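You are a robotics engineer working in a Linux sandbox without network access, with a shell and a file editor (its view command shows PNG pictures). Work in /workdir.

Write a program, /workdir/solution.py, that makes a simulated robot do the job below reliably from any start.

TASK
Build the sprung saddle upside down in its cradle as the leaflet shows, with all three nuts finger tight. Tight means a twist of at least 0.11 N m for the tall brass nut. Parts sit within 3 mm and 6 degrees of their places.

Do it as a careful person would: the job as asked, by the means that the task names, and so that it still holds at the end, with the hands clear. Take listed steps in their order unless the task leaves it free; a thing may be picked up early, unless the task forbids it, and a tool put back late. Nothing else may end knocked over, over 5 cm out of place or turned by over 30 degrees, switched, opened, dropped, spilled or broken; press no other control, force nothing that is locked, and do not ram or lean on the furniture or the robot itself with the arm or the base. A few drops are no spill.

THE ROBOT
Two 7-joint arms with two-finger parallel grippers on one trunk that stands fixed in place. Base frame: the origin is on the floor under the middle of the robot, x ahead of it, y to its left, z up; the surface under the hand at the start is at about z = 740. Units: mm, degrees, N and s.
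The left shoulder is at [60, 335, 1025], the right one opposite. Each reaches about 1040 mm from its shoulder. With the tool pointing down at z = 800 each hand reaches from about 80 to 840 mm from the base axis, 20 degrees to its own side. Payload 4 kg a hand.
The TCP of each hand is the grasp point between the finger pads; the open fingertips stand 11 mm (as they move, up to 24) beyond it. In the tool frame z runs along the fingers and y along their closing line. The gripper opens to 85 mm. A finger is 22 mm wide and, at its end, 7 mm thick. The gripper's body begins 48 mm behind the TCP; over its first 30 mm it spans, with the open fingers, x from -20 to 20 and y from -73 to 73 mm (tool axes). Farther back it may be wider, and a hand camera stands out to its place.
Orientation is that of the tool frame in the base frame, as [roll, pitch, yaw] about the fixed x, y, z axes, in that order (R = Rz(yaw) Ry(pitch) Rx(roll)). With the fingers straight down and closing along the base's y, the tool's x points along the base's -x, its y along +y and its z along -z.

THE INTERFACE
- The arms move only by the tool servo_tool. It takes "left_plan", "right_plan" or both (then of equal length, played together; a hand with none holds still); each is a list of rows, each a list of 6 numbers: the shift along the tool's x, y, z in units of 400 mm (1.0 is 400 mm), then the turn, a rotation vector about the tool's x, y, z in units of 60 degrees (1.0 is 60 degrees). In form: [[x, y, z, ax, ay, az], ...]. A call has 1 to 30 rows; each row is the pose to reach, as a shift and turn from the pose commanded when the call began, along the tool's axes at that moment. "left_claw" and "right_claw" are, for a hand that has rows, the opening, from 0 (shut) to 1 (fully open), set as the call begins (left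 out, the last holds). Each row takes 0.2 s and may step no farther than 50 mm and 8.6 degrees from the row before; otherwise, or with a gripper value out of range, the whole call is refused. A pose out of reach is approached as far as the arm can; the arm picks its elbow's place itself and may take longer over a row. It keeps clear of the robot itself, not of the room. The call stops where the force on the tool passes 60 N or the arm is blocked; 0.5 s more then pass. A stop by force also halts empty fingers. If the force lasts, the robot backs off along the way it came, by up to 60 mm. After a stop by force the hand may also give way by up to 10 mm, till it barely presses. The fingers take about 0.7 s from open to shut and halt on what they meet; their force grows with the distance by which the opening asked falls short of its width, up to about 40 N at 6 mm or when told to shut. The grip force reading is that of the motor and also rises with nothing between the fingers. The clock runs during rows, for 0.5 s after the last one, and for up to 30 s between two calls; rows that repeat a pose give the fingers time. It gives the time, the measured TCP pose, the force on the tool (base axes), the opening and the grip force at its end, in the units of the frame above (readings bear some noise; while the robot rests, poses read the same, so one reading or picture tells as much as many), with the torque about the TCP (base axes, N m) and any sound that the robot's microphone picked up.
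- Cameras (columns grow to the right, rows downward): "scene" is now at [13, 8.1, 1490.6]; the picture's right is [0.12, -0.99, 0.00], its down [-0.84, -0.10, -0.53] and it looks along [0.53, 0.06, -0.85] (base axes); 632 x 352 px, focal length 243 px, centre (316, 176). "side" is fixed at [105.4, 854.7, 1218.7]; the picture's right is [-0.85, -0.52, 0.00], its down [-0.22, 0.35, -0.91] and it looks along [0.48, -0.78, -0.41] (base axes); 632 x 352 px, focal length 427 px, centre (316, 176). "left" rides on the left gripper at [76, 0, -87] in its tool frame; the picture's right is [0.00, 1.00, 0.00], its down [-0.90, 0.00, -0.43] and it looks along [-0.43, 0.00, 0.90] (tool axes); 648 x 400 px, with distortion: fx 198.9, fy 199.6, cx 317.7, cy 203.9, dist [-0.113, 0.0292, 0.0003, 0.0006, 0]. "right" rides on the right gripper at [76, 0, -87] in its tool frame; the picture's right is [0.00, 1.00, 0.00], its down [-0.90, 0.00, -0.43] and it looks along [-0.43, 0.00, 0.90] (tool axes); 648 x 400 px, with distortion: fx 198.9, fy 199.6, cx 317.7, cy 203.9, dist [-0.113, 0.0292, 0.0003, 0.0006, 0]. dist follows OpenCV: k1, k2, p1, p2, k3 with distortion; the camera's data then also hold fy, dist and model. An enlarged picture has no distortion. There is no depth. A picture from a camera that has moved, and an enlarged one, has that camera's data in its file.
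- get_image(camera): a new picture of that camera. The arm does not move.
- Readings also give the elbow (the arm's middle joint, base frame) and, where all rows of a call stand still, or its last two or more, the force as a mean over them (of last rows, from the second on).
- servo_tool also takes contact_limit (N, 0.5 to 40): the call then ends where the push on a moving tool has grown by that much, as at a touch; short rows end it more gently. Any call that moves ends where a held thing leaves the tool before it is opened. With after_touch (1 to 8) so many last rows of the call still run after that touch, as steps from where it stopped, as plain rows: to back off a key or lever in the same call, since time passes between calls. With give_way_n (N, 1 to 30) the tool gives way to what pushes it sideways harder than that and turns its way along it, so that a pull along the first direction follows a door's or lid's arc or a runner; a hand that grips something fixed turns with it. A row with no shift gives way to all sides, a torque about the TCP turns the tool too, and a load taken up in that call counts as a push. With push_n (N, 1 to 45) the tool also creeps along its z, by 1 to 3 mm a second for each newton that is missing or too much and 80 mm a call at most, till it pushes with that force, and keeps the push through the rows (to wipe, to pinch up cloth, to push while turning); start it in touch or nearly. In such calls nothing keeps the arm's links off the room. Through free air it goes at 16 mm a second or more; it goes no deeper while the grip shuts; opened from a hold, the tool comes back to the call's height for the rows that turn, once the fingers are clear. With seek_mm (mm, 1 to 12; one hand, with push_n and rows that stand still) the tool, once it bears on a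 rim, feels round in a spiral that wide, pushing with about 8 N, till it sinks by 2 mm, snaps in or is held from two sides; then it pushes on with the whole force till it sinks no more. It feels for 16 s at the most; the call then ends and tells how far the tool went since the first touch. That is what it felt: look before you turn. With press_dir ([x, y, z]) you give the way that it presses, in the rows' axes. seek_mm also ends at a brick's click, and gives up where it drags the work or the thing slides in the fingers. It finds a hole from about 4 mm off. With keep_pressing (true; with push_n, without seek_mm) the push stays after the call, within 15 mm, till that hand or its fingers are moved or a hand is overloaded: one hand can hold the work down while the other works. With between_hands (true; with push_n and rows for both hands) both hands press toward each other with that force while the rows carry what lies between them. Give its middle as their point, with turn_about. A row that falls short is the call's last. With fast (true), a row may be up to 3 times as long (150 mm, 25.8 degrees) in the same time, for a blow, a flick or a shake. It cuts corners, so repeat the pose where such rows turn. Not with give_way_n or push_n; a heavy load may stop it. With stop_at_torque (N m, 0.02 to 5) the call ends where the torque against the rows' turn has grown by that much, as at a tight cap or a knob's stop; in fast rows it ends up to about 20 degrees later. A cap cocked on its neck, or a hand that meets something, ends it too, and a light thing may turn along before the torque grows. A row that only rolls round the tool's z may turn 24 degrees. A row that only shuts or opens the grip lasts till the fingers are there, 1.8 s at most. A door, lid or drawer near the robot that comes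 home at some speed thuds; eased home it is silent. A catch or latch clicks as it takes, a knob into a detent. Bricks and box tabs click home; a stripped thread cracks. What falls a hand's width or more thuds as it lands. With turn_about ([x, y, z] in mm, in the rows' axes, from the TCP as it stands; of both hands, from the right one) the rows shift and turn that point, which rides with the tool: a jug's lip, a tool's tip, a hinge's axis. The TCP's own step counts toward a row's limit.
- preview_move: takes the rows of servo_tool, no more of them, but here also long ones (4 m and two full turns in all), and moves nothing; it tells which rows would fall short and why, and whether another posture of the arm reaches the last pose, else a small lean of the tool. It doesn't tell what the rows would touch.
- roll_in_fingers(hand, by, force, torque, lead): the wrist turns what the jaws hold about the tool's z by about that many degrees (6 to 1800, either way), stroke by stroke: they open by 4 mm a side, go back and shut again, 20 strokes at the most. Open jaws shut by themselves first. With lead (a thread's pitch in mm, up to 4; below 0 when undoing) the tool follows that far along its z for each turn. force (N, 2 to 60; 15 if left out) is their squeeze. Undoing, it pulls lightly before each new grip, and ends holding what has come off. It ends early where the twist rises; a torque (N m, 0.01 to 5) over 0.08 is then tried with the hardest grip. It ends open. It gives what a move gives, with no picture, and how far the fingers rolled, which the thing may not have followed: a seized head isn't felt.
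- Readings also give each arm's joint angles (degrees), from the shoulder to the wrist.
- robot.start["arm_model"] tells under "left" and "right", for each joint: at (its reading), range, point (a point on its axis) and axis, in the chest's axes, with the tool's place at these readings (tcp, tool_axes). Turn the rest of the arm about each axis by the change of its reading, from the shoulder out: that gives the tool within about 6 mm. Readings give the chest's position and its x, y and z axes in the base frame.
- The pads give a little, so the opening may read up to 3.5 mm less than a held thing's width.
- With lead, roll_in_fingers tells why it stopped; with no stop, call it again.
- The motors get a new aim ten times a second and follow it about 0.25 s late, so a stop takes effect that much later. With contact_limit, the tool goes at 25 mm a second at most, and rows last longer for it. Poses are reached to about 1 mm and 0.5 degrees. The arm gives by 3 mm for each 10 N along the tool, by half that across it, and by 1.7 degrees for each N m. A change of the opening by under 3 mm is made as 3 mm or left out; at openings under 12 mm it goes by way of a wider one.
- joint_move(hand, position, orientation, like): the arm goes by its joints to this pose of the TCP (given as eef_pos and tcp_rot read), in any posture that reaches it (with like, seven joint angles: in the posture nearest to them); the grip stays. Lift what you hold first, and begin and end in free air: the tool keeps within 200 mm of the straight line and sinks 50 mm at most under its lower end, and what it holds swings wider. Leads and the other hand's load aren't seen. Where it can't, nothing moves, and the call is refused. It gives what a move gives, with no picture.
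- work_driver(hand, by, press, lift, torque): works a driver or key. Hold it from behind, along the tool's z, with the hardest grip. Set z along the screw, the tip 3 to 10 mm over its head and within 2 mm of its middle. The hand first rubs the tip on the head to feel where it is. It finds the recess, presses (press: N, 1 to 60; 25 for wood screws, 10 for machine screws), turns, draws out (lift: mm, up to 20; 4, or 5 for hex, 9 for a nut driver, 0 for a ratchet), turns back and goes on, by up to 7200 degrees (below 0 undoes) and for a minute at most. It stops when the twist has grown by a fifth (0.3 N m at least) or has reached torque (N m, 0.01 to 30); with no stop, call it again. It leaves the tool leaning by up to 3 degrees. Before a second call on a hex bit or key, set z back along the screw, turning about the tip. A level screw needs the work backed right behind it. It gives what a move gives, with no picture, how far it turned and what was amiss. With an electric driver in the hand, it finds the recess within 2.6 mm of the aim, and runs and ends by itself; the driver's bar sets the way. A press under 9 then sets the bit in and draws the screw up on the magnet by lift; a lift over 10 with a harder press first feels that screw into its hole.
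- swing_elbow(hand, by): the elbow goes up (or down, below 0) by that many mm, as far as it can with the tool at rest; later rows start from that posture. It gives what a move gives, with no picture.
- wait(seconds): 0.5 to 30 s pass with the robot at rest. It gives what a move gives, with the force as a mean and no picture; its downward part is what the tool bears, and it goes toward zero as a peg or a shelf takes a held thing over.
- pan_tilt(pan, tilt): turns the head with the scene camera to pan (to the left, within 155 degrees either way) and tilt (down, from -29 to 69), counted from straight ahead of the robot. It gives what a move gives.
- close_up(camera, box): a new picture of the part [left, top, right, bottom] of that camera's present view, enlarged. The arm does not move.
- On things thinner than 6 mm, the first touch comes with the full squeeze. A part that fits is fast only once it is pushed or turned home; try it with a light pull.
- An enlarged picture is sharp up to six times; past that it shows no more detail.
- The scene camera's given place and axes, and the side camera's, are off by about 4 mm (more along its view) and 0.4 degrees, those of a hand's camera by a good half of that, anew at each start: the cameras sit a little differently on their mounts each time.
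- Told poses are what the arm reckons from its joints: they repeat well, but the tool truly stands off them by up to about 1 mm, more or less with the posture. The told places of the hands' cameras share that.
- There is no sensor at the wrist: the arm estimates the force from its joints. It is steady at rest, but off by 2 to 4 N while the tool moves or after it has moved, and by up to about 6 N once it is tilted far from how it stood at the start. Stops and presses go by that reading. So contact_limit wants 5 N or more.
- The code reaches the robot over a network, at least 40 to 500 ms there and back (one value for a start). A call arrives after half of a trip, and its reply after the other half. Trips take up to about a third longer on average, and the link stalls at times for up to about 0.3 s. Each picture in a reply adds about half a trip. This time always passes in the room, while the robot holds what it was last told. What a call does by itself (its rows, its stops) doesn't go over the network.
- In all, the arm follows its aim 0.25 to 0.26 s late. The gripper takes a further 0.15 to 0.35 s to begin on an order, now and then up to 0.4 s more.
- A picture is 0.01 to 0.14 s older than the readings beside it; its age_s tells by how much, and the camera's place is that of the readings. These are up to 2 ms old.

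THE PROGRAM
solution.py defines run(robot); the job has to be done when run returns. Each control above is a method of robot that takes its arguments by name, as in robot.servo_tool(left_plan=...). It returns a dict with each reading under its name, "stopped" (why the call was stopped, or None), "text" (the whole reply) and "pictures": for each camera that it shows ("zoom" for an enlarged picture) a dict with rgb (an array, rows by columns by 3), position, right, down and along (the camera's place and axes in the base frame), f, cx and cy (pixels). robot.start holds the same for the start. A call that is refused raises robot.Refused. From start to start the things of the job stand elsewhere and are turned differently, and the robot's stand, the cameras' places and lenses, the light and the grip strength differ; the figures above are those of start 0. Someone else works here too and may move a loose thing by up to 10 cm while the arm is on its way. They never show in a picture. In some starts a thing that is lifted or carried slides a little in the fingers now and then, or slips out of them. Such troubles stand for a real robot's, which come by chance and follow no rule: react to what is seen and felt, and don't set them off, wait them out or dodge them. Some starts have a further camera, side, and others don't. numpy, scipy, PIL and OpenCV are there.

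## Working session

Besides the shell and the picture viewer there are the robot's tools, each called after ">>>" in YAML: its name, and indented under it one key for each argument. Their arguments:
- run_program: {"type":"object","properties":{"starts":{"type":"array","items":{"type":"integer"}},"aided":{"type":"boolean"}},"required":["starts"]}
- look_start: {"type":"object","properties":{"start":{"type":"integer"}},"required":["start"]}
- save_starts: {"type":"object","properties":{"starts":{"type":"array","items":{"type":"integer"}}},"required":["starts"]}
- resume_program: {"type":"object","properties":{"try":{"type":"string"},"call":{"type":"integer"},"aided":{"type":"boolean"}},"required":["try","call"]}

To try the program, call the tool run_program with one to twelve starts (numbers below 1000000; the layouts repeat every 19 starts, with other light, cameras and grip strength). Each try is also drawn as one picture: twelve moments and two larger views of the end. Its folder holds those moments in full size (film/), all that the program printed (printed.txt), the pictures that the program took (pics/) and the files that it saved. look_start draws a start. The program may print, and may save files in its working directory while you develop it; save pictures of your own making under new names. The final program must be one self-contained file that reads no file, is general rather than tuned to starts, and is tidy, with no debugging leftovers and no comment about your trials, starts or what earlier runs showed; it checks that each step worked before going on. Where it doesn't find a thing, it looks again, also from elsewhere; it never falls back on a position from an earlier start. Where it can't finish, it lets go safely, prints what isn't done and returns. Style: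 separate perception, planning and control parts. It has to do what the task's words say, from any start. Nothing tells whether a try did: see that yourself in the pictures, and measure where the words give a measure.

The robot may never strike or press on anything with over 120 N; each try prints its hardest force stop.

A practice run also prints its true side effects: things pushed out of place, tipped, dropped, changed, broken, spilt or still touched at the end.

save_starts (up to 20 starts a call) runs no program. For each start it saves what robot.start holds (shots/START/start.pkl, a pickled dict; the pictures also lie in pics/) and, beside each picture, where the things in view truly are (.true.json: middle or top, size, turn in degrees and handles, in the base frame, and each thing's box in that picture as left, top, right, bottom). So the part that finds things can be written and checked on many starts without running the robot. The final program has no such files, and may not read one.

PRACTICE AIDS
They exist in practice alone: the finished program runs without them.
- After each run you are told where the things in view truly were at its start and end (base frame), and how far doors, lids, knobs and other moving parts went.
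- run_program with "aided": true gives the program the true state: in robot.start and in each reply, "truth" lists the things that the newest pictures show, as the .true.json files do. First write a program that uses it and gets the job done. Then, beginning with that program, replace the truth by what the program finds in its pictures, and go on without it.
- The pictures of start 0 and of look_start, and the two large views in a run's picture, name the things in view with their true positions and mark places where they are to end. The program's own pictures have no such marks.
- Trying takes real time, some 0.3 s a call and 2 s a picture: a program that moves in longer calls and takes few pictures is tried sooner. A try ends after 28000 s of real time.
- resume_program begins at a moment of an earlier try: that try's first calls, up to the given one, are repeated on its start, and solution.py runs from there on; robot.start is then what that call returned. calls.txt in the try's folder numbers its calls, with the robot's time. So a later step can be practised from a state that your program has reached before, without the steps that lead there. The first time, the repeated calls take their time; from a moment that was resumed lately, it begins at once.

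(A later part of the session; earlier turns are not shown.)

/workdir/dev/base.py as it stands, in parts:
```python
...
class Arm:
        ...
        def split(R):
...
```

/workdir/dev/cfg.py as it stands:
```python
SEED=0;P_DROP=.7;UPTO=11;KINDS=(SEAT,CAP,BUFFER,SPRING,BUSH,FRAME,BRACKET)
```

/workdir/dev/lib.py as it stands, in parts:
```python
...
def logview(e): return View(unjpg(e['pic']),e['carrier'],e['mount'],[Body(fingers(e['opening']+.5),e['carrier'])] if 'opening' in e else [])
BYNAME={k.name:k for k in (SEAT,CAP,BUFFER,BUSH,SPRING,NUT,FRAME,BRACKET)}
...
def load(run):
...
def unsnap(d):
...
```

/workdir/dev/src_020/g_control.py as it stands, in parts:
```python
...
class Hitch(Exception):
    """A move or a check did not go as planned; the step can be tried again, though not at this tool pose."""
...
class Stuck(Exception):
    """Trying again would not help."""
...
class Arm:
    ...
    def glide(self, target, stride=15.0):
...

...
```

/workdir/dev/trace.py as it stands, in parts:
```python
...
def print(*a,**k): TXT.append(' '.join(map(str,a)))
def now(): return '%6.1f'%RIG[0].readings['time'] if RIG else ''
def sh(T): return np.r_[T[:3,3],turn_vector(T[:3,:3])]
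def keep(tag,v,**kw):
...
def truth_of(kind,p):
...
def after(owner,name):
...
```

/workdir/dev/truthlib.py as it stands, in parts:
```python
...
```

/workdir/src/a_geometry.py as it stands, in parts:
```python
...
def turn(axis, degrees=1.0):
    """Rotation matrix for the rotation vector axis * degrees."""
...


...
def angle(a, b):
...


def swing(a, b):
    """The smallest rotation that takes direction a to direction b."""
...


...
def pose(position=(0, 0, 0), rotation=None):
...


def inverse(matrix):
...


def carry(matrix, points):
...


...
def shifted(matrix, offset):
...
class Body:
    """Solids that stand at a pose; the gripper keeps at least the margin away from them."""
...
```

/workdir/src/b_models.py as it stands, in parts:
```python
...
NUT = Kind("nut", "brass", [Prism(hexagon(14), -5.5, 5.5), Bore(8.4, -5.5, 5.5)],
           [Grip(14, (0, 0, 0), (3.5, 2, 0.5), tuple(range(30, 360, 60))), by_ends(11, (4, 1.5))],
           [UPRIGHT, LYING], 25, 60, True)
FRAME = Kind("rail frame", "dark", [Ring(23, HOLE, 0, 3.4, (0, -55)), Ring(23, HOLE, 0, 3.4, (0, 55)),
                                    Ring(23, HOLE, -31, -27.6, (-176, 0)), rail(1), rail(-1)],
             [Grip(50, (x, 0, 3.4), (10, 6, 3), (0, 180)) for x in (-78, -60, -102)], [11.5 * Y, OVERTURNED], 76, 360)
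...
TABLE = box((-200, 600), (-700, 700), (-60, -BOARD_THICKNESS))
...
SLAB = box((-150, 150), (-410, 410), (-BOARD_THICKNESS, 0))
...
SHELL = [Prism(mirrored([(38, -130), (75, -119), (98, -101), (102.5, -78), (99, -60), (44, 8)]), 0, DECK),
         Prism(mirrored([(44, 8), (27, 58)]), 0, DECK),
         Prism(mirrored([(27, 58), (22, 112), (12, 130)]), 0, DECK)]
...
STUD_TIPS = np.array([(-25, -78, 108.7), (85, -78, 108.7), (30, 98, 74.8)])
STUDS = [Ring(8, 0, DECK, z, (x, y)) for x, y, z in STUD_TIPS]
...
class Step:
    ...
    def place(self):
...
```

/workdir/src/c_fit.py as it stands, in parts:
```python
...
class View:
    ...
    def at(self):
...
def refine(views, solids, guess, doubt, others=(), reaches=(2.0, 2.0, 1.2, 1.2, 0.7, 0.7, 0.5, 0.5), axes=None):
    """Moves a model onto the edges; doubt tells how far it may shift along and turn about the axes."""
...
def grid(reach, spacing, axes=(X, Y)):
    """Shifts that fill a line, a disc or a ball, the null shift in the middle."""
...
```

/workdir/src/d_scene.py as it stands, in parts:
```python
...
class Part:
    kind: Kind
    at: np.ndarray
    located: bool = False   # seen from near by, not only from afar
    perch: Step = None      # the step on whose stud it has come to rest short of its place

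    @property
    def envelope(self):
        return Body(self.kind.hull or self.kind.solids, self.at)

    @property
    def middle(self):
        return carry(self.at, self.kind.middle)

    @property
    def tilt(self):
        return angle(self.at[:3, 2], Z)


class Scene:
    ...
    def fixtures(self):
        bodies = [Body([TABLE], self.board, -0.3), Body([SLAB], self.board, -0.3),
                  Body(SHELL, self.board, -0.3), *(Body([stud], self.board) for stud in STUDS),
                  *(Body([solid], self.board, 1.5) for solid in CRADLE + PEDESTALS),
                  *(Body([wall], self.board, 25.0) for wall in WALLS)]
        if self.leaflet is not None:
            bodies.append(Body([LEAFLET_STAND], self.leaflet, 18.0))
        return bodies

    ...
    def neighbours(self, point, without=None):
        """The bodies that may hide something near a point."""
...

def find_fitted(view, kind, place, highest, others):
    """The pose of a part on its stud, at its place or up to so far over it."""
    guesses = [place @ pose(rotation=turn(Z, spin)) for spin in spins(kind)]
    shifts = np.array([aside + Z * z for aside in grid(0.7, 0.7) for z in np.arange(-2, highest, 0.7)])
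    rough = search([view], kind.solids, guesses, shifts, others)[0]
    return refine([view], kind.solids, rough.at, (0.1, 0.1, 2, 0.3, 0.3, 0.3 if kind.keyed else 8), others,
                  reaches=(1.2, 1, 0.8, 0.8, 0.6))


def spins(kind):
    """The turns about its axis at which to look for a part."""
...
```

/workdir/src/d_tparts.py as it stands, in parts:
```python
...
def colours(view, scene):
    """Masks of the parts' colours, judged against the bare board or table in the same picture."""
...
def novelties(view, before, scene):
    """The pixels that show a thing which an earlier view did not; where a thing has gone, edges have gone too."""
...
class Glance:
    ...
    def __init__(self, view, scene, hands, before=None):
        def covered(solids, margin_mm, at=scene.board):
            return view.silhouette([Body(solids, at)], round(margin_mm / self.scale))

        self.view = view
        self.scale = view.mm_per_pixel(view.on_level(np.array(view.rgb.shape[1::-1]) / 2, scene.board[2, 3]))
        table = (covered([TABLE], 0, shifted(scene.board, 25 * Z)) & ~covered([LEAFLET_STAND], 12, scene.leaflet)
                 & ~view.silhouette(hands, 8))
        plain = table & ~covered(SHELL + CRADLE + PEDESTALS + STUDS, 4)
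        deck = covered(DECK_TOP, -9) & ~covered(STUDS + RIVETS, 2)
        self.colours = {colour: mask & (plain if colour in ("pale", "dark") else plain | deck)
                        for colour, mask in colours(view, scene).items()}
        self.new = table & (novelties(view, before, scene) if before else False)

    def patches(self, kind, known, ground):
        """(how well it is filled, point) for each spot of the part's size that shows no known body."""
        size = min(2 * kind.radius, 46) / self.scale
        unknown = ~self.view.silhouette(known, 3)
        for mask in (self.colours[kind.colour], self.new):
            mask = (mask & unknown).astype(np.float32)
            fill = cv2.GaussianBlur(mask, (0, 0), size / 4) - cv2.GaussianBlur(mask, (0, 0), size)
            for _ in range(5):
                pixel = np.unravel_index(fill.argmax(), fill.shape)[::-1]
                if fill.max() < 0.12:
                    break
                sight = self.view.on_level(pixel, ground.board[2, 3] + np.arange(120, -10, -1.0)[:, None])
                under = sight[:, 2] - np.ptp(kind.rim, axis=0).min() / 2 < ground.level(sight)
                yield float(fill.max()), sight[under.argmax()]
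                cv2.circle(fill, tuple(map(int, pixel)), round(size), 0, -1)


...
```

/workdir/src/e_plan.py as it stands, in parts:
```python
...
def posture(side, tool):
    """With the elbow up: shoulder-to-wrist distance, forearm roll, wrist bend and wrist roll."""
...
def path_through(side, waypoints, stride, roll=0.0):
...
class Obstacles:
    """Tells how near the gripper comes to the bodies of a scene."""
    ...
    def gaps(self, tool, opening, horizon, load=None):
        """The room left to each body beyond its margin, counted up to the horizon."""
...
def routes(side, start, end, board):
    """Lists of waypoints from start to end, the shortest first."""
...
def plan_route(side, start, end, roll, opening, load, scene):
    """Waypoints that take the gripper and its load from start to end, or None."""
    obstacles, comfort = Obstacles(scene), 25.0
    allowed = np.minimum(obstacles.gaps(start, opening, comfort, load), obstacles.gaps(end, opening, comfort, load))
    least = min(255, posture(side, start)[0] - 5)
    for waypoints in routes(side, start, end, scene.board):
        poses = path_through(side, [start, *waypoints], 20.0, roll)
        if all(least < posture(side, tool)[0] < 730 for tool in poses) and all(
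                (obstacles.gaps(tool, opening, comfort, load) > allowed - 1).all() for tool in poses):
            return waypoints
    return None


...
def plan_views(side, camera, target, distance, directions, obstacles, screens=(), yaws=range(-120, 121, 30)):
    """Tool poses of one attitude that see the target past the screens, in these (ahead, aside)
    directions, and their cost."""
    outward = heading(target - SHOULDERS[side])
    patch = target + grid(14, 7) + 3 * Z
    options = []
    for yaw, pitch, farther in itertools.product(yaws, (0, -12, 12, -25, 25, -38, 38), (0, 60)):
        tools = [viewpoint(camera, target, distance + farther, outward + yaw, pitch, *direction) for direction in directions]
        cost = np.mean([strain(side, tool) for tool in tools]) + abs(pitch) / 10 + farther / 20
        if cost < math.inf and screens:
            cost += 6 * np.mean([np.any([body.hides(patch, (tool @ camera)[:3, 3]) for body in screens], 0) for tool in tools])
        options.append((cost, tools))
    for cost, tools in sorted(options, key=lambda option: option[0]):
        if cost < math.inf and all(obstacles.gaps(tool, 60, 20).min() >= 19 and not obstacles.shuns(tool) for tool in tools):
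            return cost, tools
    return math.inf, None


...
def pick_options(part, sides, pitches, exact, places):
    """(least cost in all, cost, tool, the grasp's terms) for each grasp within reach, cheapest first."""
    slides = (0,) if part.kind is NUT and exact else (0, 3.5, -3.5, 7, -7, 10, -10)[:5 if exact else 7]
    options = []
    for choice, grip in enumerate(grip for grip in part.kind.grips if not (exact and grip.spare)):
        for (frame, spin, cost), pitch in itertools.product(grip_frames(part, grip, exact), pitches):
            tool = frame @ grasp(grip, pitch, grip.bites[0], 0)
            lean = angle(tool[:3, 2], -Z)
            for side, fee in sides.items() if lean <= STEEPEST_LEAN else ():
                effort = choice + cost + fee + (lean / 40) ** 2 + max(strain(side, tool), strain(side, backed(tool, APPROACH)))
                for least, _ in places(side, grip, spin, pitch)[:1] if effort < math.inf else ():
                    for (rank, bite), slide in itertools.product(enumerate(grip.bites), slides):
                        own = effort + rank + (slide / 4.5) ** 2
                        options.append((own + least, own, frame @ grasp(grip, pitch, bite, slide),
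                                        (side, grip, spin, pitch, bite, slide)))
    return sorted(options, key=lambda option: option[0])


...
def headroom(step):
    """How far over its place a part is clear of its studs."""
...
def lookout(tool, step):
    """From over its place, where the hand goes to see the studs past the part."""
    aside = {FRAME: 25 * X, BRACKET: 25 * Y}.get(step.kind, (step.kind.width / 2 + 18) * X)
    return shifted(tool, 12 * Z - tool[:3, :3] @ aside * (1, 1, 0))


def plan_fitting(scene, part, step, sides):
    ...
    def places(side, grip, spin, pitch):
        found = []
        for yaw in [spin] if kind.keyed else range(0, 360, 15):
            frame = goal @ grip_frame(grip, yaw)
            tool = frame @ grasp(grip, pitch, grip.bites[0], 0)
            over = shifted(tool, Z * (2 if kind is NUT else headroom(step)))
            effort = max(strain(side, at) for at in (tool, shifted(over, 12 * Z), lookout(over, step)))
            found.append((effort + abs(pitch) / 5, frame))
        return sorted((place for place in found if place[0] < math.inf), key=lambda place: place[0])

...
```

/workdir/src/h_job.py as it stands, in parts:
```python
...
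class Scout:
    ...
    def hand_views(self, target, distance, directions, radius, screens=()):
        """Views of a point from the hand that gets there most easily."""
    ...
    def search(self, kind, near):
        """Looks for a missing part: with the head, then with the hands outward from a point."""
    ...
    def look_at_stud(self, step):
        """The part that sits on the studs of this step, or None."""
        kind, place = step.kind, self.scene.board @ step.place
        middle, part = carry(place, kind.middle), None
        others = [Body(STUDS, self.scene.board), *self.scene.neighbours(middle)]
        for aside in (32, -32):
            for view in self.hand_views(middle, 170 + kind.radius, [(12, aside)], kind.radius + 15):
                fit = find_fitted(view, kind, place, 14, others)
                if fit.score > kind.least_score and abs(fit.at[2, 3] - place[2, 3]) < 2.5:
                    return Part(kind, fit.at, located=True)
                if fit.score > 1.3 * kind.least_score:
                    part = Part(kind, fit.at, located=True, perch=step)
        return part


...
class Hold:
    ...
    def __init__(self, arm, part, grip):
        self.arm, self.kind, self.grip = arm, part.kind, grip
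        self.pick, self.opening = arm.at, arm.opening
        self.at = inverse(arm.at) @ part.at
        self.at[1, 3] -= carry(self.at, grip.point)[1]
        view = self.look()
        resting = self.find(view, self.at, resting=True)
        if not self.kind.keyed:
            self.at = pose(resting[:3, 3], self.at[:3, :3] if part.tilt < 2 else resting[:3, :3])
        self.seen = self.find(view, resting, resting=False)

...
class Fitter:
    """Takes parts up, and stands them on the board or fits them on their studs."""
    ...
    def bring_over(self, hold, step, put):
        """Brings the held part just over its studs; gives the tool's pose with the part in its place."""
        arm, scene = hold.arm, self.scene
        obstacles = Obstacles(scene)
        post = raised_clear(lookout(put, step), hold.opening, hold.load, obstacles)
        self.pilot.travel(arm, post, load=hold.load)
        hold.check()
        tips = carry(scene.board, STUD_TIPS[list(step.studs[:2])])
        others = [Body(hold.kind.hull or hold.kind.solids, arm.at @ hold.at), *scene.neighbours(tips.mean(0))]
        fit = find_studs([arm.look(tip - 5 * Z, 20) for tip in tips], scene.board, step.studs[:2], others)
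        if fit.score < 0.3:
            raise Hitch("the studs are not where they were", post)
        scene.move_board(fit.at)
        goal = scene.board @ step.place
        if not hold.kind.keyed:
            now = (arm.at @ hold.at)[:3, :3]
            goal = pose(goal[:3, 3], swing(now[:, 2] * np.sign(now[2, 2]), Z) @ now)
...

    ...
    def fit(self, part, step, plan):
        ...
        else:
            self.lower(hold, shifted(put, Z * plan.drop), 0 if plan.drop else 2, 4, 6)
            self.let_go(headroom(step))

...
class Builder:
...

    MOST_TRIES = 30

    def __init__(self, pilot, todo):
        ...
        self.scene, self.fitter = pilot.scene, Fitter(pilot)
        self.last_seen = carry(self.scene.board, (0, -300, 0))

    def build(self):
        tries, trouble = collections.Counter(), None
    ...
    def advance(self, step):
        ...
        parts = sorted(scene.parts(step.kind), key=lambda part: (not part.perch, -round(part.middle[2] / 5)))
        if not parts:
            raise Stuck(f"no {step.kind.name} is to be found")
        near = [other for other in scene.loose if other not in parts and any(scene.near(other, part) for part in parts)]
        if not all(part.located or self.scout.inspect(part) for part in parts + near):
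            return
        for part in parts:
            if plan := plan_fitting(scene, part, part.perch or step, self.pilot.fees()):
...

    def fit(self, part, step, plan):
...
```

```bash
cd /workdir; python3 - <<'E'
def sub(p,a,b,n=1):
    s=open('src/'+p).read(); assert s.count(a)==n,(p,a,s.count(a)); open('src/'+p,'w').write(s.replace(a,b))
# 1 nut bites
sub('b_models.py','(3.5, 2, 0.5), tuple','(3.5, 2), tuple')
sub('e_plan.py','''    options = []
    for choice, grip in enumerate(grip for''','''    shallow = (0.5,) if part.kind is NUT and part.perch else ()
    options = []
    for choice, grip in enumerate(grip for''')
sub('e_plan.py','enumerate(grip.bites), slides)','enumerate(grip.bites + shallow), slides)')
# 2 side margins
sub('d_scene.py','''        bodies = [Body([TABLE], self.board, -0.3), Body([SLAB], self.board, -0.3),
                  Body(SHELL, self.board, -0.3), *(Body([stud], self.board) for stud in STUDS),
''','''        sunk = shifted(self.board, -1.7 * Z)    # the fingertips may graze these tops, but not their sides
        bodies = [Body([TABLE], sunk, 1.4), Body([SLAB], sunk, 1.4), Body(SHELL, sunk, 1.4),
                  *(Body([stud], self.board) for stud in STUDS),
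''')
# 3 glance masks
sub('d_tparts.py','''        self.colours = {colour: mask & (plain if colour in ("pale", "dark") else plain | deck)
                        for colour, mask in colours(view, scene).items()}
        self.new = table & (novelties(view, before, scene) if before else False)
''','''        self.new = table & (novelties(view, before, scene) if before else False)
        self.colours = {colour: mask & (self.new | (plain if colour in ("pale", "dark") else plain | deck))
                        for colour, mask in colours(view, scene).items()}
''')
sub('d_tparts.py','for mask in (self.colours[kind.colour], self.new):','for mask, weight in ((self.colours[kind.colour], 1.0), (self.new, 0.5)):')
sub('d_tparts.py','yield float(fill.max()), sight','yield weight * float(fill.max()), sight')
sub('h_job.py','''        if not parts:
            raise Stuck(f"no {step.kind.name} is to be found")
''','''        if not parts:
            self.vain_searches += 1
            scene.mistaken.clear()
            scene.shunned.clear()
            raise (Hitch if self.vain_searches < self.MOST_SEARCHES else Stuck)(f"no {step.kind.name} is to be found")
''')
sub('h_job.py','''    MOST_TRIES = 30
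''','''    MOST_TRIES, MOST_SEARCHES = 30, 3
''')
sub('h_job.py','''        self.last_seen = carry(self.scene.board, (0, -300, 0))
''','''        self.last_seen = carry(self.scene.board, (0, -300, 0))
        self.vain_searches = 0
''')
# 4
sub('h_job.py','if fit.score < 0.3:\n            raise Hitch("the studs','if fit.score < 0.2:\n            raise Hitch("the studs')
# hold
sub('h_job.py','''        if not self.kind.keyed:
            self.at = pose(resting[:3, 3], self.at[:3, :3] if part.tilt < 2 else resting[:3, :3])
''','''        pivoted = angle(resting[:3, 2], self.at[:3, 2]) > (2.5 if self.kind.keyed else 5)
        if pivoted or not self.kind.keyed:
            self.at = pose(resting[:3, 3], resting[:3, :3] if pivoted or part.tilt > 2 else self.at[:3, :3])
''')
# lookout, routes
sub('e_plan.py','return shifted(tool, 12 * Z - tool','return shifted(tool, 28 * Z - tool')
sub('e_plan.py','shifted(over, 12 * Z), lookout','shifted(over, 28 * Z), lookout')
sub('e_plan.py','''    obstacles, comfort = Obstacles(scene), 25.0
    allowed = np.minimum(obstacles.gaps(start, opening, comfort, load), obstacles.gaps(end, opening, comfort, load))
    least = min(255, posture(side, start)[0] - 5)
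    for waypoints in routes(side, start, end, scene.board):
        poses = path_through(side, [start, *waypoints], 20.0, roll)
        if all(least < posture(side, tool)[0] < 730 for tool in poses) and all(
                (obstacles.gaps(tool, opening, comfort, load) > allowed - 1).all() for tool in poses):
            return waypoints
    return None
''','''    obstacles, least = Obstacles(scene), min(255, posture(side, start)[0] - 5)
    for comfort in (25.0, 8.0):
        allowed = np.minimum(obstacles.gaps(start, opening, comfort, load), obstacles.gaps(end, opening, comfort, load))
        for waypoints in routes(side, start, end, scene.board):
            poses = path_through(side, [start, *waypoints], 0.8 * comfort, roll)
            if all(least < posture(side, tool)[0] < 730 for tool in poses) and all(
                    (obstacles.gaps(tool, opening, comfort, load) > allowed - 1).all() for tool in poses):
                return waypoints
    return None
''')
E
grep -h "HITCH" runs/02[2-4]_*/trace.txt | cut -c1-170; grep -n "fitted rail\|fitted refl" runs/024_*/trace.txt | cut -c1-170
```

```text
 105.2 HITCH spring seat on the far rear stud LET GO on purpose [  44. -135.  130.] w 56.3
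 371.7 HITCH coil spring on the far rear stud LET GO on purpose [ 110. -370.   68.] w 52.8
 580.6 HITCH spring cap on the far rear stud LET GO on purpose [  44. -160.  131.] w 58.3
 723.7 HITCH nose bush on the nose stud LET GO on purpose [-83. -11. 117.] w 34.3
 808.0 HITCH rail frame on its studs LET GO on purpose [ 29.  25. 136.] w 61.6
 113.6 HITCH spring seat on the near rear stud LET GO on purpose [ -26. -133.  132.] w 56.4
 220.0 HITCH buffer on the far rear stud LET GO on purpose [ -30. -321.   91.] w 34.8
 463.0 HITCH coil spring on the near rear stud LET GO on purpose [-165. -126.  110.] w 52.8
 630.2 HITCH coil spring on the near rear stud the fingers cannot get at the coil spring [ 126. -113.  133.] w 50.0
 651.6 HITCH coil spring on the near rear stud the fingers cannot get at the coil spring [ 188. -130.  135.] w 50.0
 671.5 HITCH coil spring on the near rear stud the fingers cannot get at the coil spring [ 178. -138.  135.] w 50.0
 691.3 HITCH coil spring on the near rear stud the fingers cannot get at the coil spring [ 182. -138.  134.] w 50.0
 710.7 HITCH coil spring on the near rear stud the fingers cannot get at the coil spring [ 182. -129.  135.] w 50.0
 729.7 HITCH coil spring on the near rear stud the fingers cannot get at the coil spring [ 181. -135.  135.] w 50.0
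 988.1 HITCH nut on the near rear stud the fingers did not close on the nut [ -75. -225.   27.] w 0.0
 365.3 HITCH coil spring on the near rear stud the coil spring is not seen in its place [  15. -184.  146.] w 48.6
 998.2 HITCH nut on the near rear stud the right arm stopped: stopped in row 14 (right hand): the held thing left the tool; the commanded pose is now the measured one [  
1025.7 HITCH nut on the near rear stud the fingers did not close on the nut [ -59. -354.   27.] w 0.0
1498.5 HITCH nut on the nose stud the nut does not get tight [ 29.  98. 145.] w 0.0
1509.6 HITCH nut on the nose stud the fingers cannot get at the nut [ 28. 201. 133.] w 49.9
1569.3 HITCH nut on the nose stud the fingers cannot get at the nut [114.  56. 127.] w 50.6
1602.9 HITCH nut on the nose stud the fingers cannot get at the nut [114.  55. 125.] w 50.6
1636.5 HITCH nut on the nose stud the fingers cannot get at the nut [113.  54. 126.] w 50.6
1671.9 HITCH nut on the nose stud the fingers cannot get at the nut [105. 106. 125.] w 50.6
1702.6 HITCH nut on the nose stud the fingers cannot get at the nut [113.  54. 126.] w 50.6
1736.0 HITCH nut on the nose stud the fingers cannot get at the nut [114.  55. 125.] w 50.6
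1770.0 HITCH nut on the nose stud the fingers cannot get at the nut [113.  54. 125.] w 50.6
1803.7 HITCH nut on the nose stud the fingers cannot get at the nut [114.  54. 126.] w 50.6
1838.9 HITCH nut on the nose stud the fingers cannot get at the nut [113.  53. 125.] w 50.6
1873.4 HITCH nut on the nose stud the fingers cannot get at the nut [114.  55. 124.] w 50.6
1908.1 HITCH nut on the nose stud the fingers cannot get at the nut [113.  54. 126.] w 50.6
1940.5 HITCH nut on the nose stud the fingers cannot get at the nut [114.  55. 127.] w 50.6
1975.0 HITCH nut on the nose stud the fingers cannot get at the nut [115.  54. 127.] w 50.6
1258.5 HITCH nut on the nose stud the right arm stopped: stopped in row 9 (right hand): the held thing left the tool; the commanded pose is now the measured one [  48. -3
 467.8 HITCH spring cap on the near rear stud the right arm stopped: stopped in row 16 (right hand): the held thing left the tool; the commanded pose is now the measured 
1169.6 HITCH nut on the nose stud the fingers did not close on the nut [ -80. -442.   18.] w 0.0
1223.5 HITCH nut on the nose stud the fingers did not close on the nut [ -67. -431.   24.] w 8.4
1335.7 HITCH nut on the nose stud the fingers did not close on the nut [ -66. -432.   24.] w 8.4
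 116.0 HITCH spring seat on the near rear stud the right arm stopped: stopped in row 12 (right hand): the held thing left the tool; the commanded pose is now the measured
 164.2 HITCH spring seat on the near rear stud the right arm stopped: stopped in row 21 (right hand): the held thing left the tool; the commanded pose is now the measured
 204.8 HITCH buffer on the near rear stud the right arm has no clear way [ -4. -15. 137.] w 49.9
 361.7 HITCH coil spring on the near rear stud the right arm stopped: stopped in row 9 (right hand): the held thing left the tool; the commanded pose is now the measured 
1143.7 HITCH nut on the nose stud the left arm stopped: stopped in row 21 (left hand): the held thing left the tool; the commanded pose is now the measured one [-91.  71.
 165.1 HITCH buffer on the far rear stud the buffer is no longer where it was [ -93. -364.   92.] w 37.1
 840.1 HITCH nut on the near rear stud the fingers met something on their way to the nut [-163. -141.   23.] w 28.1
 870.3 HITCH nut on the near rear stud the fingers met something on their way to the nut [-166. -144.   24.] w 22.0
 903.0 HITCH nut on the near rear stud the fingers met something on their way to the nut [-164. -143.   21.] w 28.1
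 183.1 HITCH buffer on the far rear stud the fingers did not close on the buffer [-102. -399.   38.] w 0.0
 508.3 HITCH rail frame on its studs the studs are not where they were [ 30.  25. 135.] w 50.1
 955.2 HITCH nut on the near rear stud the right arm stopped: stopped in row 11 (right hand): the held thing left the tool; the commanded pose is now the measured one [ -
 297.8 HITCH coil spring on the far rear stud the coil spring is no longer where it was [ -32. -208.   93.] w 56.0
 432.3 HITCH rail frame on its studs the rail frame does not come up with the hand [-15. 246.  81.] w 38.4
1091.1 HITCH nut on the nose stud the nut does not go down its stud [29. 96. 98.] w 14.0
1136.1 HITCH nut on the nose stud the right arm stopped: stopped in row 21 (right hand): the held thing left the tool; the commanded pose is now the measured one [ -41. -
1181.8 HITCH nut on the nose stud the right arm has no clear way [ -44. -139.   69.] w 15.5
runs/024_start202/trace.txt:133: 613.8   fitted rail frame 0.38 [0.72 0.04 0.57] | true [ -0.2   87.67 -11.91] tilt 0 # 122
runs/024_start202/trace.txt:141: 648.4   fitted reflector bracket 0.40 [-0.04 -0.69  0.53] | true [-0.86 -1.61 17.59] tilt 0 # 129
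runs/024_start204/trace.txt:142: 636.9   fitted rail frame 0.42 [-0.02 -0.68  0.18] | true [  0.29  88.05 -11.58] tilt 0 # 136
runs/024_start204/trace.txt:150: 668.3   fitted reflector bracket 0.45 [ 0.04 -0.77  0.7 ] | true [ 1.04 -1.36 17.93] tilt 0 # 143
runs/024_start205/trace.txt:131: 568.1   fitted rail frame 0.41 [ 0.17  0.01 -0.01] | true [  0.31  87.76 -12.3 ] tilt 0 # 115
runs/024_start205/trace.txt:139: 601.6   fitted reflector bracket 0.44 [ 0.71 -0.05 -0.3 ] | true [ 0.42 -0.71 17.2 ] tilt 0 # 122
runs/024_start206/trace.txt:117: 514.7   fitted rail frame 0.35 [-0.6  -0.05 -0.02] | true [  0.85  87.63 -11.83] tilt 0 # 112
runs/024_start206/trace.txt:125: 550.2   fitted reflector bracket 0.44 [ 0.06 -0.71 -1.3 ] | true [-0.39 -0.47 17.67] tilt 0 # 119
runs/024_start208/trace.txt:127: 616.2   fitted rail frame 0.28 [ 0.72 -0.02  0.76] | true [ 0.71 88.92 -5.38] tilt 4 # 121
runs/024_start208/trace.txt:136: 667.9   fitted reflector bracket 0.28 [ 0.03 -0.68 -0.01] | true [ 0.82 -1.13 18.12] tilt 4 # 128
runs/024_start210/trace.txt:100: 460.7   fitted rail frame 0.41 [0.57 0.04 1.15] | true [  1.12  87.73 -12.29] tilt 0 # 94
runs/024_start210/trace.txt:108: 491.8   fitted reflector bracket 0.48 [-0.02 -0.03  0.57] | true [-0.13 -0.25 17.21] tilt 0 # 101
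runs/024_start211/trace.txt:126: 565.0   fitted rail frame 0.40 [ 0.7  -0.   -0.35] | true [  1.04  87.9  -11.89] tilt 0 # 118
runs/024_start211/trace.txt:134: 597.2   fitted reflector bracket 0.47 [ 0.7  -0.09  0.33] | true [ 0.03 -1.2  17.61] tilt 0 # 125
runs/024_start212/trace.txt:112: 519.4   fitted rail frame 0.52 [ 0.07 -0.71 -0.27] | true [  0.44  87.98 -11.82] tilt 0 # 106
runs/024_start212/trace.txt:120: 548.5   fitted reflector bracket 0.50 [-0.02 -0.71 -1.36] | true [ 0.08 -0.73 17.68] tilt 0 # 113
runs/024_start213/trace.txt:100: 518.9   fitted rail frame 0.43 [ 0.82 -0.09  1.63] | true [  0.54  87.65 -11.57] tilt 0 # 94
runs/024_start213/trace.txt:110: 574.7   fitted reflector bracket 0.47 [ 0.04 -0.8  -1.34] | true [ 0.18 -0.51 17.93] tilt 0 # 101
runs/024_start214/trace.txt:121: 525.3   fitted rail frame 0.26 [ 0.11 -0.04  2.56] | true [ 0.52 88.71 -5.13] tilt 4 # 106
runs/024_start214/trace.txt:122: 529.6   fitted rail frame 0.22 [-0.7  -0.01  1.56] | true [ 0.52 88.71 -5.13] tilt 4 # 107
runs/024_start214/trace.txt:131: 573.2   fitted reflector bracket 0.30 [-0.02 -0.64  0.66] | true [-1.82 -1.63 18.37] tilt 4 # 114
```

```bash
cd /workdir/dev; cat > t30.py <<'E'
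exec(open('/workdir/dev/lib.py').read())
import os
if os.path.exists('fitteds.pkl'): F=pickle.load(open('fitteds.pkl','rb'))
else:
    F=[]
    for f in sorted(glob.glob('/workdir/runs/02[2-4]_start*/log.pkl')):
        F+=[dict(e,run=f.split('/')[-2][-3:]) for e in pickle.load(open(f,'rb')) if e['tag']=='fitted' and e['kind'] in('rail frame','reflector bracket')]
    pickle.dump(F,open('fitteds.pkl','wb'))
for e in F:
    kind=BYNAME[e['kind']]; v=logview(e); s=unsnap(e['scene']); place=e['guess']
    others=[Body(STUDS,s.board),*s.neighbours(carry(place,kind.middle))]
    t=[t for t in e['truth'] if kind.name.split()[-1] in t['name']][0]
    out=[]
    for by in ([0*X,4.3*Y,-5.2*Y,8*X,-8*X] if kind is FRAME else [0*X,6.5*Y,-6.5*Y]):
        shifts=np.array([a+Z*z for a in grid(.7,.7) for z in np.arange(-2,18,.7)])
        r=search([v],kind.solids,[place@pose(rotation=turn(by))],shifts,others)[0]
        f=refine([v],kind.solids,r.at,(.1,.1,2,.3,.3,.3),others,reaches=(1.2,1,.8,.8,.6))
        out.append('%.2f/%.2f z%4.1f'%(r.score,f.score,f.at[2,3]-place[2,3]))
    print(e['run'],kind.name[-7:],t['tilt'],' | '.join(out))
E
python3 t30.py
```

```text
120 l frame 11 0.31/0.16 z-2.7 | 0.25/0.10 z-2.8 | 0.23/0.11 z-2.0 | 0.25/0.14 z 0.2 | 0.22/0.07 z-1.9
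120 l frame 11 0.24/0.12 z-2.4 | 0.18/0.08 z-2.5 | 0.21/0.09 z-1.7 | 0.18/0.06 z-1.5 | 0.20/0.07 z 1.3
120 l frame 0 0.54/0.32 z 1.5 | 0.49/0.20 z 0.7 | 0.46/0.17 z 0.3 | 0.39/0.22 z-2.4 | 0.37/0.18 z-1.7
120 bracket 0 0.59/0.44 z-1.6 | 0.47/0.27 z 0.1 | 0.50/0.23 z-0.9
200 l frame 0 0.62/0.33 z-0.1 | 0.51/0.18 z-1.4 | 0.51/0.20 z 1.7 | 0.43/0.16 z-3.4 | 0.45/0.25 z-1.7
200 bracket 0 0.66/0.39 z 1.3 | 0.55/0.28 z 1.0 | 0.59/0.31 z-1.5
201 l frame 0 0.64/0.42 z 0.9 | 0.63/0.36 z 0.5 | 0.62/0.36 z 1.3 | 0.47/0.27 z11.7 | 0.47/0.29 z-1.1
201 bracket 0 0.68/0.51 z-0.3 | 0.53/0.21 z 3.1 | 0.54/0.22 z 0.3
203 l frame 0 0.68/0.36 z 0.5 | 0.63/0.24 z-0.1 | 0.63/0.26 z 2.5 | 0.51/0.16 z-0.6 | 0.52/0.25 z-2.6
203 bracket 0 0.70/0.50 z-0.6 | 0.59/0.30 z 0.7 | 0.65/0.27 z-1.2
207 l frame 0 0.57/0.34 z-0.5 | 0.54/0.27 z-0.3 | 0.52/0.29 z-1.1 | 0.42/0.24 z-1.3 | 0.41/0.25 z-1.0
207 bracket 0 0.68/0.49 z-0.9 | 0.55/0.32 z-0.1 | 0.62/0.36 z-1.7
209 l frame 0 0.64/0.40 z 0.2 | 0.63/0.30 z 0.2 | 0.63/0.29 z 2.1 | 0.48/0.19 z14.1 | 0.49/0.28 z-2.9
209 bracket 0 0.70/0.45 z-1.6 | 0.57/0.28 z-1.1 | 0.61/0.30 z-1.9
202 l frame 0 0.58/0.38 z 0.6 | 0.58/0.39 z-0.7 | 0.56/0.33 z 1.9 | 0.38/0.20 z13.9 | 0.39/0.27 z-2.4
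202 bracket 0 0.64/0.39 z 0.6 | 0.51/0.20 z 2.3 | 0.56/0.22 z 0.6
204 l frame 0 0.59/0.42 z 0.2 | 0.57/0.28 z 0.8 | 0.56/0.30 z 1.9 | 0.43/0.18 z-2.3 | 0.45/0.29 z-1.0
204 bracket 0 0.68/0.44 z 0.7 | 0.56/0.29 z 1.5 | 0.54/0.22 z-0.0
205 l frame 0 0.57/0.41 z-0.0 | 0.54/0.38 z-0.4 | 0.55/0.35 z 2.0 | 0.39/0.18 z12.8 | 0.40/0.26 z-2.2
205 bracket 0 0.65/0.44 z-0.3 | 0.51/0.26 z-0.5 | 0.54/0.25 z-1.0
206 l frame 0 0.60/0.34 z-0.0 | 0.49/0.22 z-1.0 | 0.48/0.27 z 2.1 | 0.39/0.28 z 3.0 | 0.40/0.27 z-1.4
206 bracket 0 0.70/0.44 z-1.3 | 0.50/0.18 z 2.1 | 0.54/0.18 z-0.8
208 l frame 4 0.50/0.28 z 0.8 | 0.53/0.34 z-0.4 | 0.44/0.21 z 1.4 | 0.32/0.18 z12.3 | 0.34/0.18 z-1.2
208 bracket 4 0.52/0.28 z 0.0 | 0.44/0.19 z 1.3 | 0.39/0.16 z-0.4
210 l frame 0 0.62/0.40 z 1.2 | 0.59/0.28 z 0.5 | 0.59/0.31 z 2.9 | 0.45/0.25 z-2.7 | 0.50/0.30 z-2.3
210 bracket 0 0.70/0.47 z 0.6 | 0.55/0.26 z 0.8 | 0.65/0.32 z-0.5
211 l frame 0 0.67/0.40 z-0.3 | 0.62/0.27 z-1.3 | 0.63/0.30 z 1.5 | 0.47/0.19 z-1.4 | 0.53/0.26 z-3.0
211 bracket 0 0.69/0.47 z 0.3 | 0.57/0.33 z 0.4 | 0.62/0.29 z-0.9
212 l frame 0 0.68/0.51 z-0.3 | 0.65/0.32 z 0.0 | 0.65/0.44 z 1.8 | 0.52/0.28 z-1.8 | 0.52/0.28 z-2.3
212 bracket 0 0.70/0.50 z-1.4 | 0.56/0.28 z 0.3 | 0.60/0.25 z-1.0
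213 l frame 0 0.69/0.42 z 1.6 | 0.65/0.31 z 0.9 | 0.67/0.32 z 2.8 | 0.52/0.25 z-3.1 | 0.55/0.29 z-2.2
213 bracket 0 0.72/0.46 z-1.3 | 0.62/0.31 z 0.1 | 0.61/0.22 z-1.6
214 l frame 4 0.51/0.26 z 2.6 | 0.54/0.35 z 1.3 | 0.48/0.23 z 2.9 | 0.36/0.20 z-0.7 | 0.43/0.19 z 0.6
214 l frame 4 0.46/0.22 z 1.6 | 0.55/0.43 z 0.4 | 0.39/0.17 z 2.1 | 0.35/0.21 z 2.8 | 0.34/0.14 z17.0
214 bracket 4 0.58/0.29 z 0.7 | 0.45/0.22 z 4.5 | 0.50/0.21 z 0.0
```

```bash
cd /workdir/dev; cat > t31.py <<'E'
exec(open('/workdir/dev/lib.py').read())
F=pickle.load(open('fitteds.pkl','rb')); ims=[]
for e in F:
    kind=BYNAME[e['kind']]; v=logview(e); s=unsnap(e['scene']); place=e['guess']
    others=[Body(STUDS,s.board),*s.neighbours(carry(place,kind.middle))]
    t=[t for t in e['truth'] if kind.name.split()[-1] in t['name']][0]
    out=[]
    shifts=np.array([a+Z*z for a in grid(.7,.7) for z in np.arange(-2,18,.7)])
    for eye in [x for x in kind.solids if isinstance(x,Ring)]:
        r=search([v],[eye],[place],shifts,others,keep=40)
        z=r[0].at[2,3]-place[2,3]; alt=max([f.score for f in r if abs(f.at[2,3]-r[0].at[2,3])>6]+[0])
        c=carry(place,eye.at+Z*eye.high)
        out.append('%.2f(%.2f) z%4.1f a%2.0f'%(r[0].score,alt,z,angle(v.eye-c,Z)))
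    print(e['run'],kind.name[-7:],t['tilt'],' | '.join(out))
E
python3 t31.py
```

```text
120 l frame 11 0.20(0.13) z 7.1 a49 | 0.19(0.13) z 9.2 a46 | 0.83(0.79) z-2.0 a19
120 l frame 11 0.23(0.15) z13.4 a27 | 0.16(0.11) z 7.8 a44 | 0.62(0.35) z-2.0 a38
120 l frame 0 0.64(0.31) z 0.1 a49 | 0.64(0.28) z 1.5 a46 | 0.61(0.52) z 2.2 a19
120 bracket 0 0.25(0.15) z-0.6 a40 | 0.55(0.43) z-1.3 a22
200 l frame 0 0.67(0.30) z 0.1 a49 | 0.66(0.30) z 0.8 a42 | 0.58(0.54) z-2.0 a25
200 bracket 0 0.30(0.20) z 2.2 a40 | 0.65(0.55) z-0.6 a23
201 l frame 0 0.70(0.38) z 0.8 a49 | 0.70(0.39) z 0.8 a48 | 0.64(0.60) z 0.1 a16
201 bracket 0 0.37(0.20) z 1.5 a40 | 0.63(0.47) z 0.1 a24
203 l frame 0 0.72(0.40) z 0.1 a50 | 0.73(0.39) z 0.8 a46 | 0.71(0.61) z 0.1 a19
203 bracket 0 0.42(0.31) z 0.1 a41 | 0.67(0.59) z-0.6 a22
207 l frame 0 0.72(0.35) z-0.6 a50 | 0.70(0.31) z 0.8 a46 | 0.60(0.52) z-2.0 a20
207 bracket 0 0.39(0.22) z-0.6 a41 | 0.62(0.55) z-2.0 a22
209 l frame 0 0.74(0.43) z 0.1 a49 | 0.70(0.36) z 0.8 a47 | 0.67(0.64) z-0.6 a17
209 bracket 0 0.36(0.22) z 0.1 a40 | 0.67(0.50) z-1.3 a24
202 l frame 0 0.69(0.38) z-1.3 a49 | 0.67(0.31) z 0.1 a48 | 0.59(0.55) z-0.6 a16
202 bracket 0 0.30(0.16) z 2.9 a40 | 0.63(0.56) z 0.8 a24
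204 l frame 0 0.67(0.29) z 1.5 a49 | 0.70(0.36) z 1.5 a46 | 0.63(0.58) z 0.8 a18
204 bracket 0 0.40(0.25) z 0.8 a40 | 0.67(0.55) z 0.8 a23
205 l frame 0 0.68(0.43) z-1.3 a49 | 0.67(0.31) z 0.1 a47 | 0.59(0.56) z-0.6 a16
205 bracket 0 0.34(0.18) z-0.6 a40 | 0.64(0.50) z-1.3 a24
206 l frame 0 0.64(0.26) z 0.8 a49 | 0.66(0.28) z 0.1 a43 | 0.58(0.53) z-2.0 a25
206 bracket 0 0.39(0.24) z 0.1 a37 | 0.57(0.41) z-0.6 a30
208 l frame 4 0.69(0.33) z-0.6 a49 | 0.62(0.28) z-0.6 a48 | 0.55(0.54) z 5.7 a16
208 bracket 4 0.26(0.15) z 1.5 a40 | 0.44(0.29) z 0.1 a25
210 l frame 0 0.69(0.33) z 1.5 a49 | 0.72(0.34) z 2.2 a47 | 0.64(0.62) z-0.6 a17
210 bracket 0 0.35(0.25) z 0.1 a40 | 0.69(0.63) z-1.3 a23
211 l frame 0 0.70(0.34) z-0.6 a49 | 0.71(0.33) z-0.6 a46 | 0.70(0.64) z-2.0 a18
211 bracket 0 0.36(0.26) z-0.6 a40 | 0.66(0.60) z-2.0 a22
212 l frame 0 0.74(0.45) z 0.1 a49 | 0.73(0.39) z 0.8 a47 | 0.70(0.66) z-0.6 a17
212 bracket 0 0.38(0.24) z-0.6 a40 | 0.68(0.52) z 0.1 a23
213 l frame 0 0.75(0.40) z 0.8 a49 | 0.75(0.40) z 1.5 a47 | 0.68(0.65) z 0.1 a17
213 bracket 0 0.39(0.27) z 0.1 a40 | 0.73(0.61) z-0.6 a23
214 l frame 4 0.68(0.34) z 0.8 a49 | 0.67(0.33) z 1.5 a45 | 0.54(0.49) z 6.4 a21
214 l frame 4 0.64(0.35) z-0.6 a38 | 0.66(0.27) z 0.8 a48 | 0.37(0.33) z12.0 a29
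214 bracket 4 0.29(0.21) z 4.3 a41 | 0.61(0.55) z 2.2 a21
```

```bash
cd /workdir; python3 - <<'E'
def sub(p,a,b,n=1):
    s=open('src/'+p).read(); assert s.count(a)==n,(p,a,s.count(a)); open('src/'+p,'w').write(s.replace(a,b))
sub('b_models.py','''    @property
    def least_score(self):''','''    @property
    def eyes(self):
        """The rings of a part that goes on several studs."""
        return [solid for solid in self.solids if isinstance(solid, Ring) and self.keyed]

    @property
    def least_score(self):''')
sub('d_scene.py','''    guesses = [place @ pose(rotation=turn(Z, spin)) for spin in spins(kind)]
    shifts = np.array([aside + Z * z for aside in grid(0.7, 0.7) for z in np.arange(-2, highest, 0.7)])
    rough = search([view], kind.solids, guesses, shifts, others)[0]
''','''    guesses = [place @ pose(rotation=turn(Z, spin)) for spin in spins(kind)]
    rough = search([view], kind.solids, guesses, along_stud(highest), others)[0]
''')
sub('d_scene.py','''def find_fitted(view''','''def along_stud(highest):
    """The shifts that a stud leaves to a part."""
    return np.array([aside + Z * z for aside in grid(0.7, 0.7) for z in np.arange(-2, highest, 0.7)])


def find_cant(looks, kind, place, others):
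    """How a part lies on several studs, from views of each of its eyes; an eye that has missed its stud lies on the tip."""
    rises = [search(views, [eye], [place], along_stud(18), others)[0].at[2, 3] - place[2, 3] if views else 0
             for views, eye in zip(looks, kind.eyes)]
    rise, *slopes = np.linalg.lstsq([(1, *-eye.at[:2]) for eye in kind.eyes], [rise * (rise > 6) for rise in rises])[0]
    return place @ pose(rise * Z, swing(Z, (*slopes, 1)))


def find_fitted(view''')
sub('h_job.py','''        others = [Body(STUDS, self.scene.board), *self.scene.neighbours(middle)]
        for aside in (32, -32):
            for view in self.hand_views(middle, 170 + kind.radius, [(12, aside)], kind.radius + 15):
                fit = find_fitted(view, kind, place, 14, others)
                if fit.score > kind.least_score and abs(fit.at[2, 3] - place[2, 3]) < 2.5:
''','''        others = [Body(STUDS, self.scene.board), *self.scene.neighbours(middle)]
        looks = [self.hand_views(carry(place, eye.at + eye.high * Z), 190, [(20, 35)], 32, [Body(kind.solids, place)])
                 for eye in kind.eyes]
        guess = find_cant(looks, kind, place, others) if looks else place
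        level = angle(guess[:3, 2], Z) < 1
        for aside in (32, -32):
            for view in self.hand_views(middle, 170 + kind.radius, [(12, aside)], kind.radius + 15):
                fit = find_fitted(view, kind, guess, 5 if looks else 14, others)
                if fit.score > kind.least_score and level and abs(fit.at[2, 3] - place[2, 3]) < 2.5:
''')
sub('h_job.py','0 if plan.drop else 2, 4, 6)','0 if plan.drop else 2, 4, 2.5 if step.kind.keyed else 6)')
E
cat >> dev/trace.py <<'E'
@after(G,'find_cant')
def _(r,looks,kind,place,o):
    S=[search(V,[eye],[place],along_stud(18),o)[0] for V,eye in zip(looks,kind.eyes) if V]
    print(now(),'  cant',sh(inverse(place)@r),[(round(float(f.score),2),round(float(f.at[2,3]-place[2,3]),1)) for f in S],truth_of(kind,place[:3,3]),'#',[keep('cant',V[0],kind=kind.name,at=r,guess=place) for V in looks if V])
E
cat dev/x_drop.py dev/build.py; sed -n 425,436p runs/024_start214/trace.txt; grep -n "no clear way" -B6 -A3 runs/024_start205/trace.txt | cut -c1-220
```

```text
# ---- dev only: lets go of parts on purpose, to practise the recovery
_travel=Pilot.travel; DROP={}
def _dropping(self,arm,end,opening=None,load=None):
    hold=DROP['b'].fitter.hold if 'b' in DROP else None; rng=DROP['rng']
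    if load is not None and hold and DROP['n'][hold.kind]<DROP['most'](hold.kind) and rng.random()<DROP['p']:
        DROP['n'][hold.kind]+=1
        route=plan_route(arm.side,arm.at,end,arm.roll,arm.opening,load,self.scene)
        if route:
            poses=path_through(arm.side,[arm.aim,*route],22,arm.roll); n=int(rng.integers(0,len(poses)))
            if not arm.follow(poses[:n]): arm.follow((poses[n:]+poses[-1:]*3)[:3],hold.opening+12); arm.set_opening(hold.opening+12)
            raise Hitch('LET GO on purpose')
    return _travel(self,arm,end,opening,load)
Pilot.travel=_dropping
def dev_run(robot):
    rng=np.random.default_rng(int(abs(robot.start['left_eef_pos'][0]*1000+robot.start['right_eef_pos'][1]*77))%100000+SEED)
    DROP.update(rng=rng,n=collections.Counter(),p=P_DROP,most=lambda kind:1 if kind in KINDS else 0)
    todo=list(STEPS[:UPTO]); b=DROP['b']=Builder(Pilot(Rig(robot)),todo); b.MOST_TRIES=14
    try: b.build()
    except Stuck as e: print('STUCK',e)
    b.leave(); print('left',len(todo),[str(s) for s in todo[:1]])
import glob,sys
s='\n\n'.join(open(f).read() for f in sorted(glob.glob('/workdir/src/[a-y]_*.py')))
for extra in sys.argv[1:]: s+='\n\n'+open(extra).read()
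open('/workdir/solution.py','w').write(s)
compile(s,'solution.py','exec')
39- 180.6   held 0.57 0 [-0.26  0.01  0.42] [-0.    0.13 -0.  ] w 22.9 | true [ 0.32  0.51 -0.16] tilt 0 # 42
40- 189.4   held 0.55 0 [-0.03 -0.06  0.07] [0.   0.16 0.  ] w 22.9 | true [-0.36  0.79 -0.3 ] tilt 0 # 43
41- 189.4   studs 0.72 [ 0.09 -0.11 -0.  ] # 44
42- 196.7   lowered [0.32 0.43 0.02] [-0.2 -0.7  6.1]
43- 204.8   fitted buffer 0.65 [ 0.6   0.04 -0.58] | true [-0.23  0.07 -0.27] tilt 0 # 45
44- 204.8 -- plan_fitting buffer on the near rear stud buffer [ 222. -246.    9.] right g0 cost 4.0 lean 0/0 drop 0 to [-25. -78.  86.]
45:buffer on the near rear stud: the right arm has no clear way
46: 204.8 HITCH buffer on the near rear stud the right arm has no clear way [ -4. -15. 137.] w 49.9
47- 213.3 board_again 0.66 [-0.35  0.16 -0.05  0.    0.    0.  ] # 46
48- 213.3 TRUTH [([222.0, -246.0, 8.0], 0), ([85.0, -78.0, 65.0], 0)]
49- 213.3 -- plan_fitting buffer on the near rear stud buffer [ 222. -246.    9.] right g0 cost 4.4 lean 10/10 drop 0 to [-23. -76.  86.]
```

```bash
cd /workdir/dev; cat > x_miss.py <<'E'
# ---- dev only: misses a stud on purpose, to practise the recovery
_over=Fitter.bring_over; MISSED=set()
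def _missing(self,hold,step,put):
    put=_over(self,hold,step,put)
    if step.kind.keyed and step not in MISSED:
        MISSED.add(step); rng=DROP['rng']; tips=carry(self.scene.board,STUD_TIPS); sg=rng.choice([-1,1])
        c,a=(tips[:2].mean(0),1.1) if step.kind is FRAME and rng.random()<.7 else (tips[rng.integers(2)],2.2)
        put=pose(c,turn(Z,sg*a))@shifted(put,-c); print(now(),'MISS on purpose',step,a)
        hold.arm.glide(shifted(put,Z*(headroom(step)+3)))
    return put
Fitter.bring_over=_missing
E
echo "SEED=1;P_DROP=.5;UPTO=14;KINDS=(NUT,BRACKET)" > cfg.py; python3 build.py trace.py cfg.py x_drop.py x_miss.py
```

```text
(no output)
```

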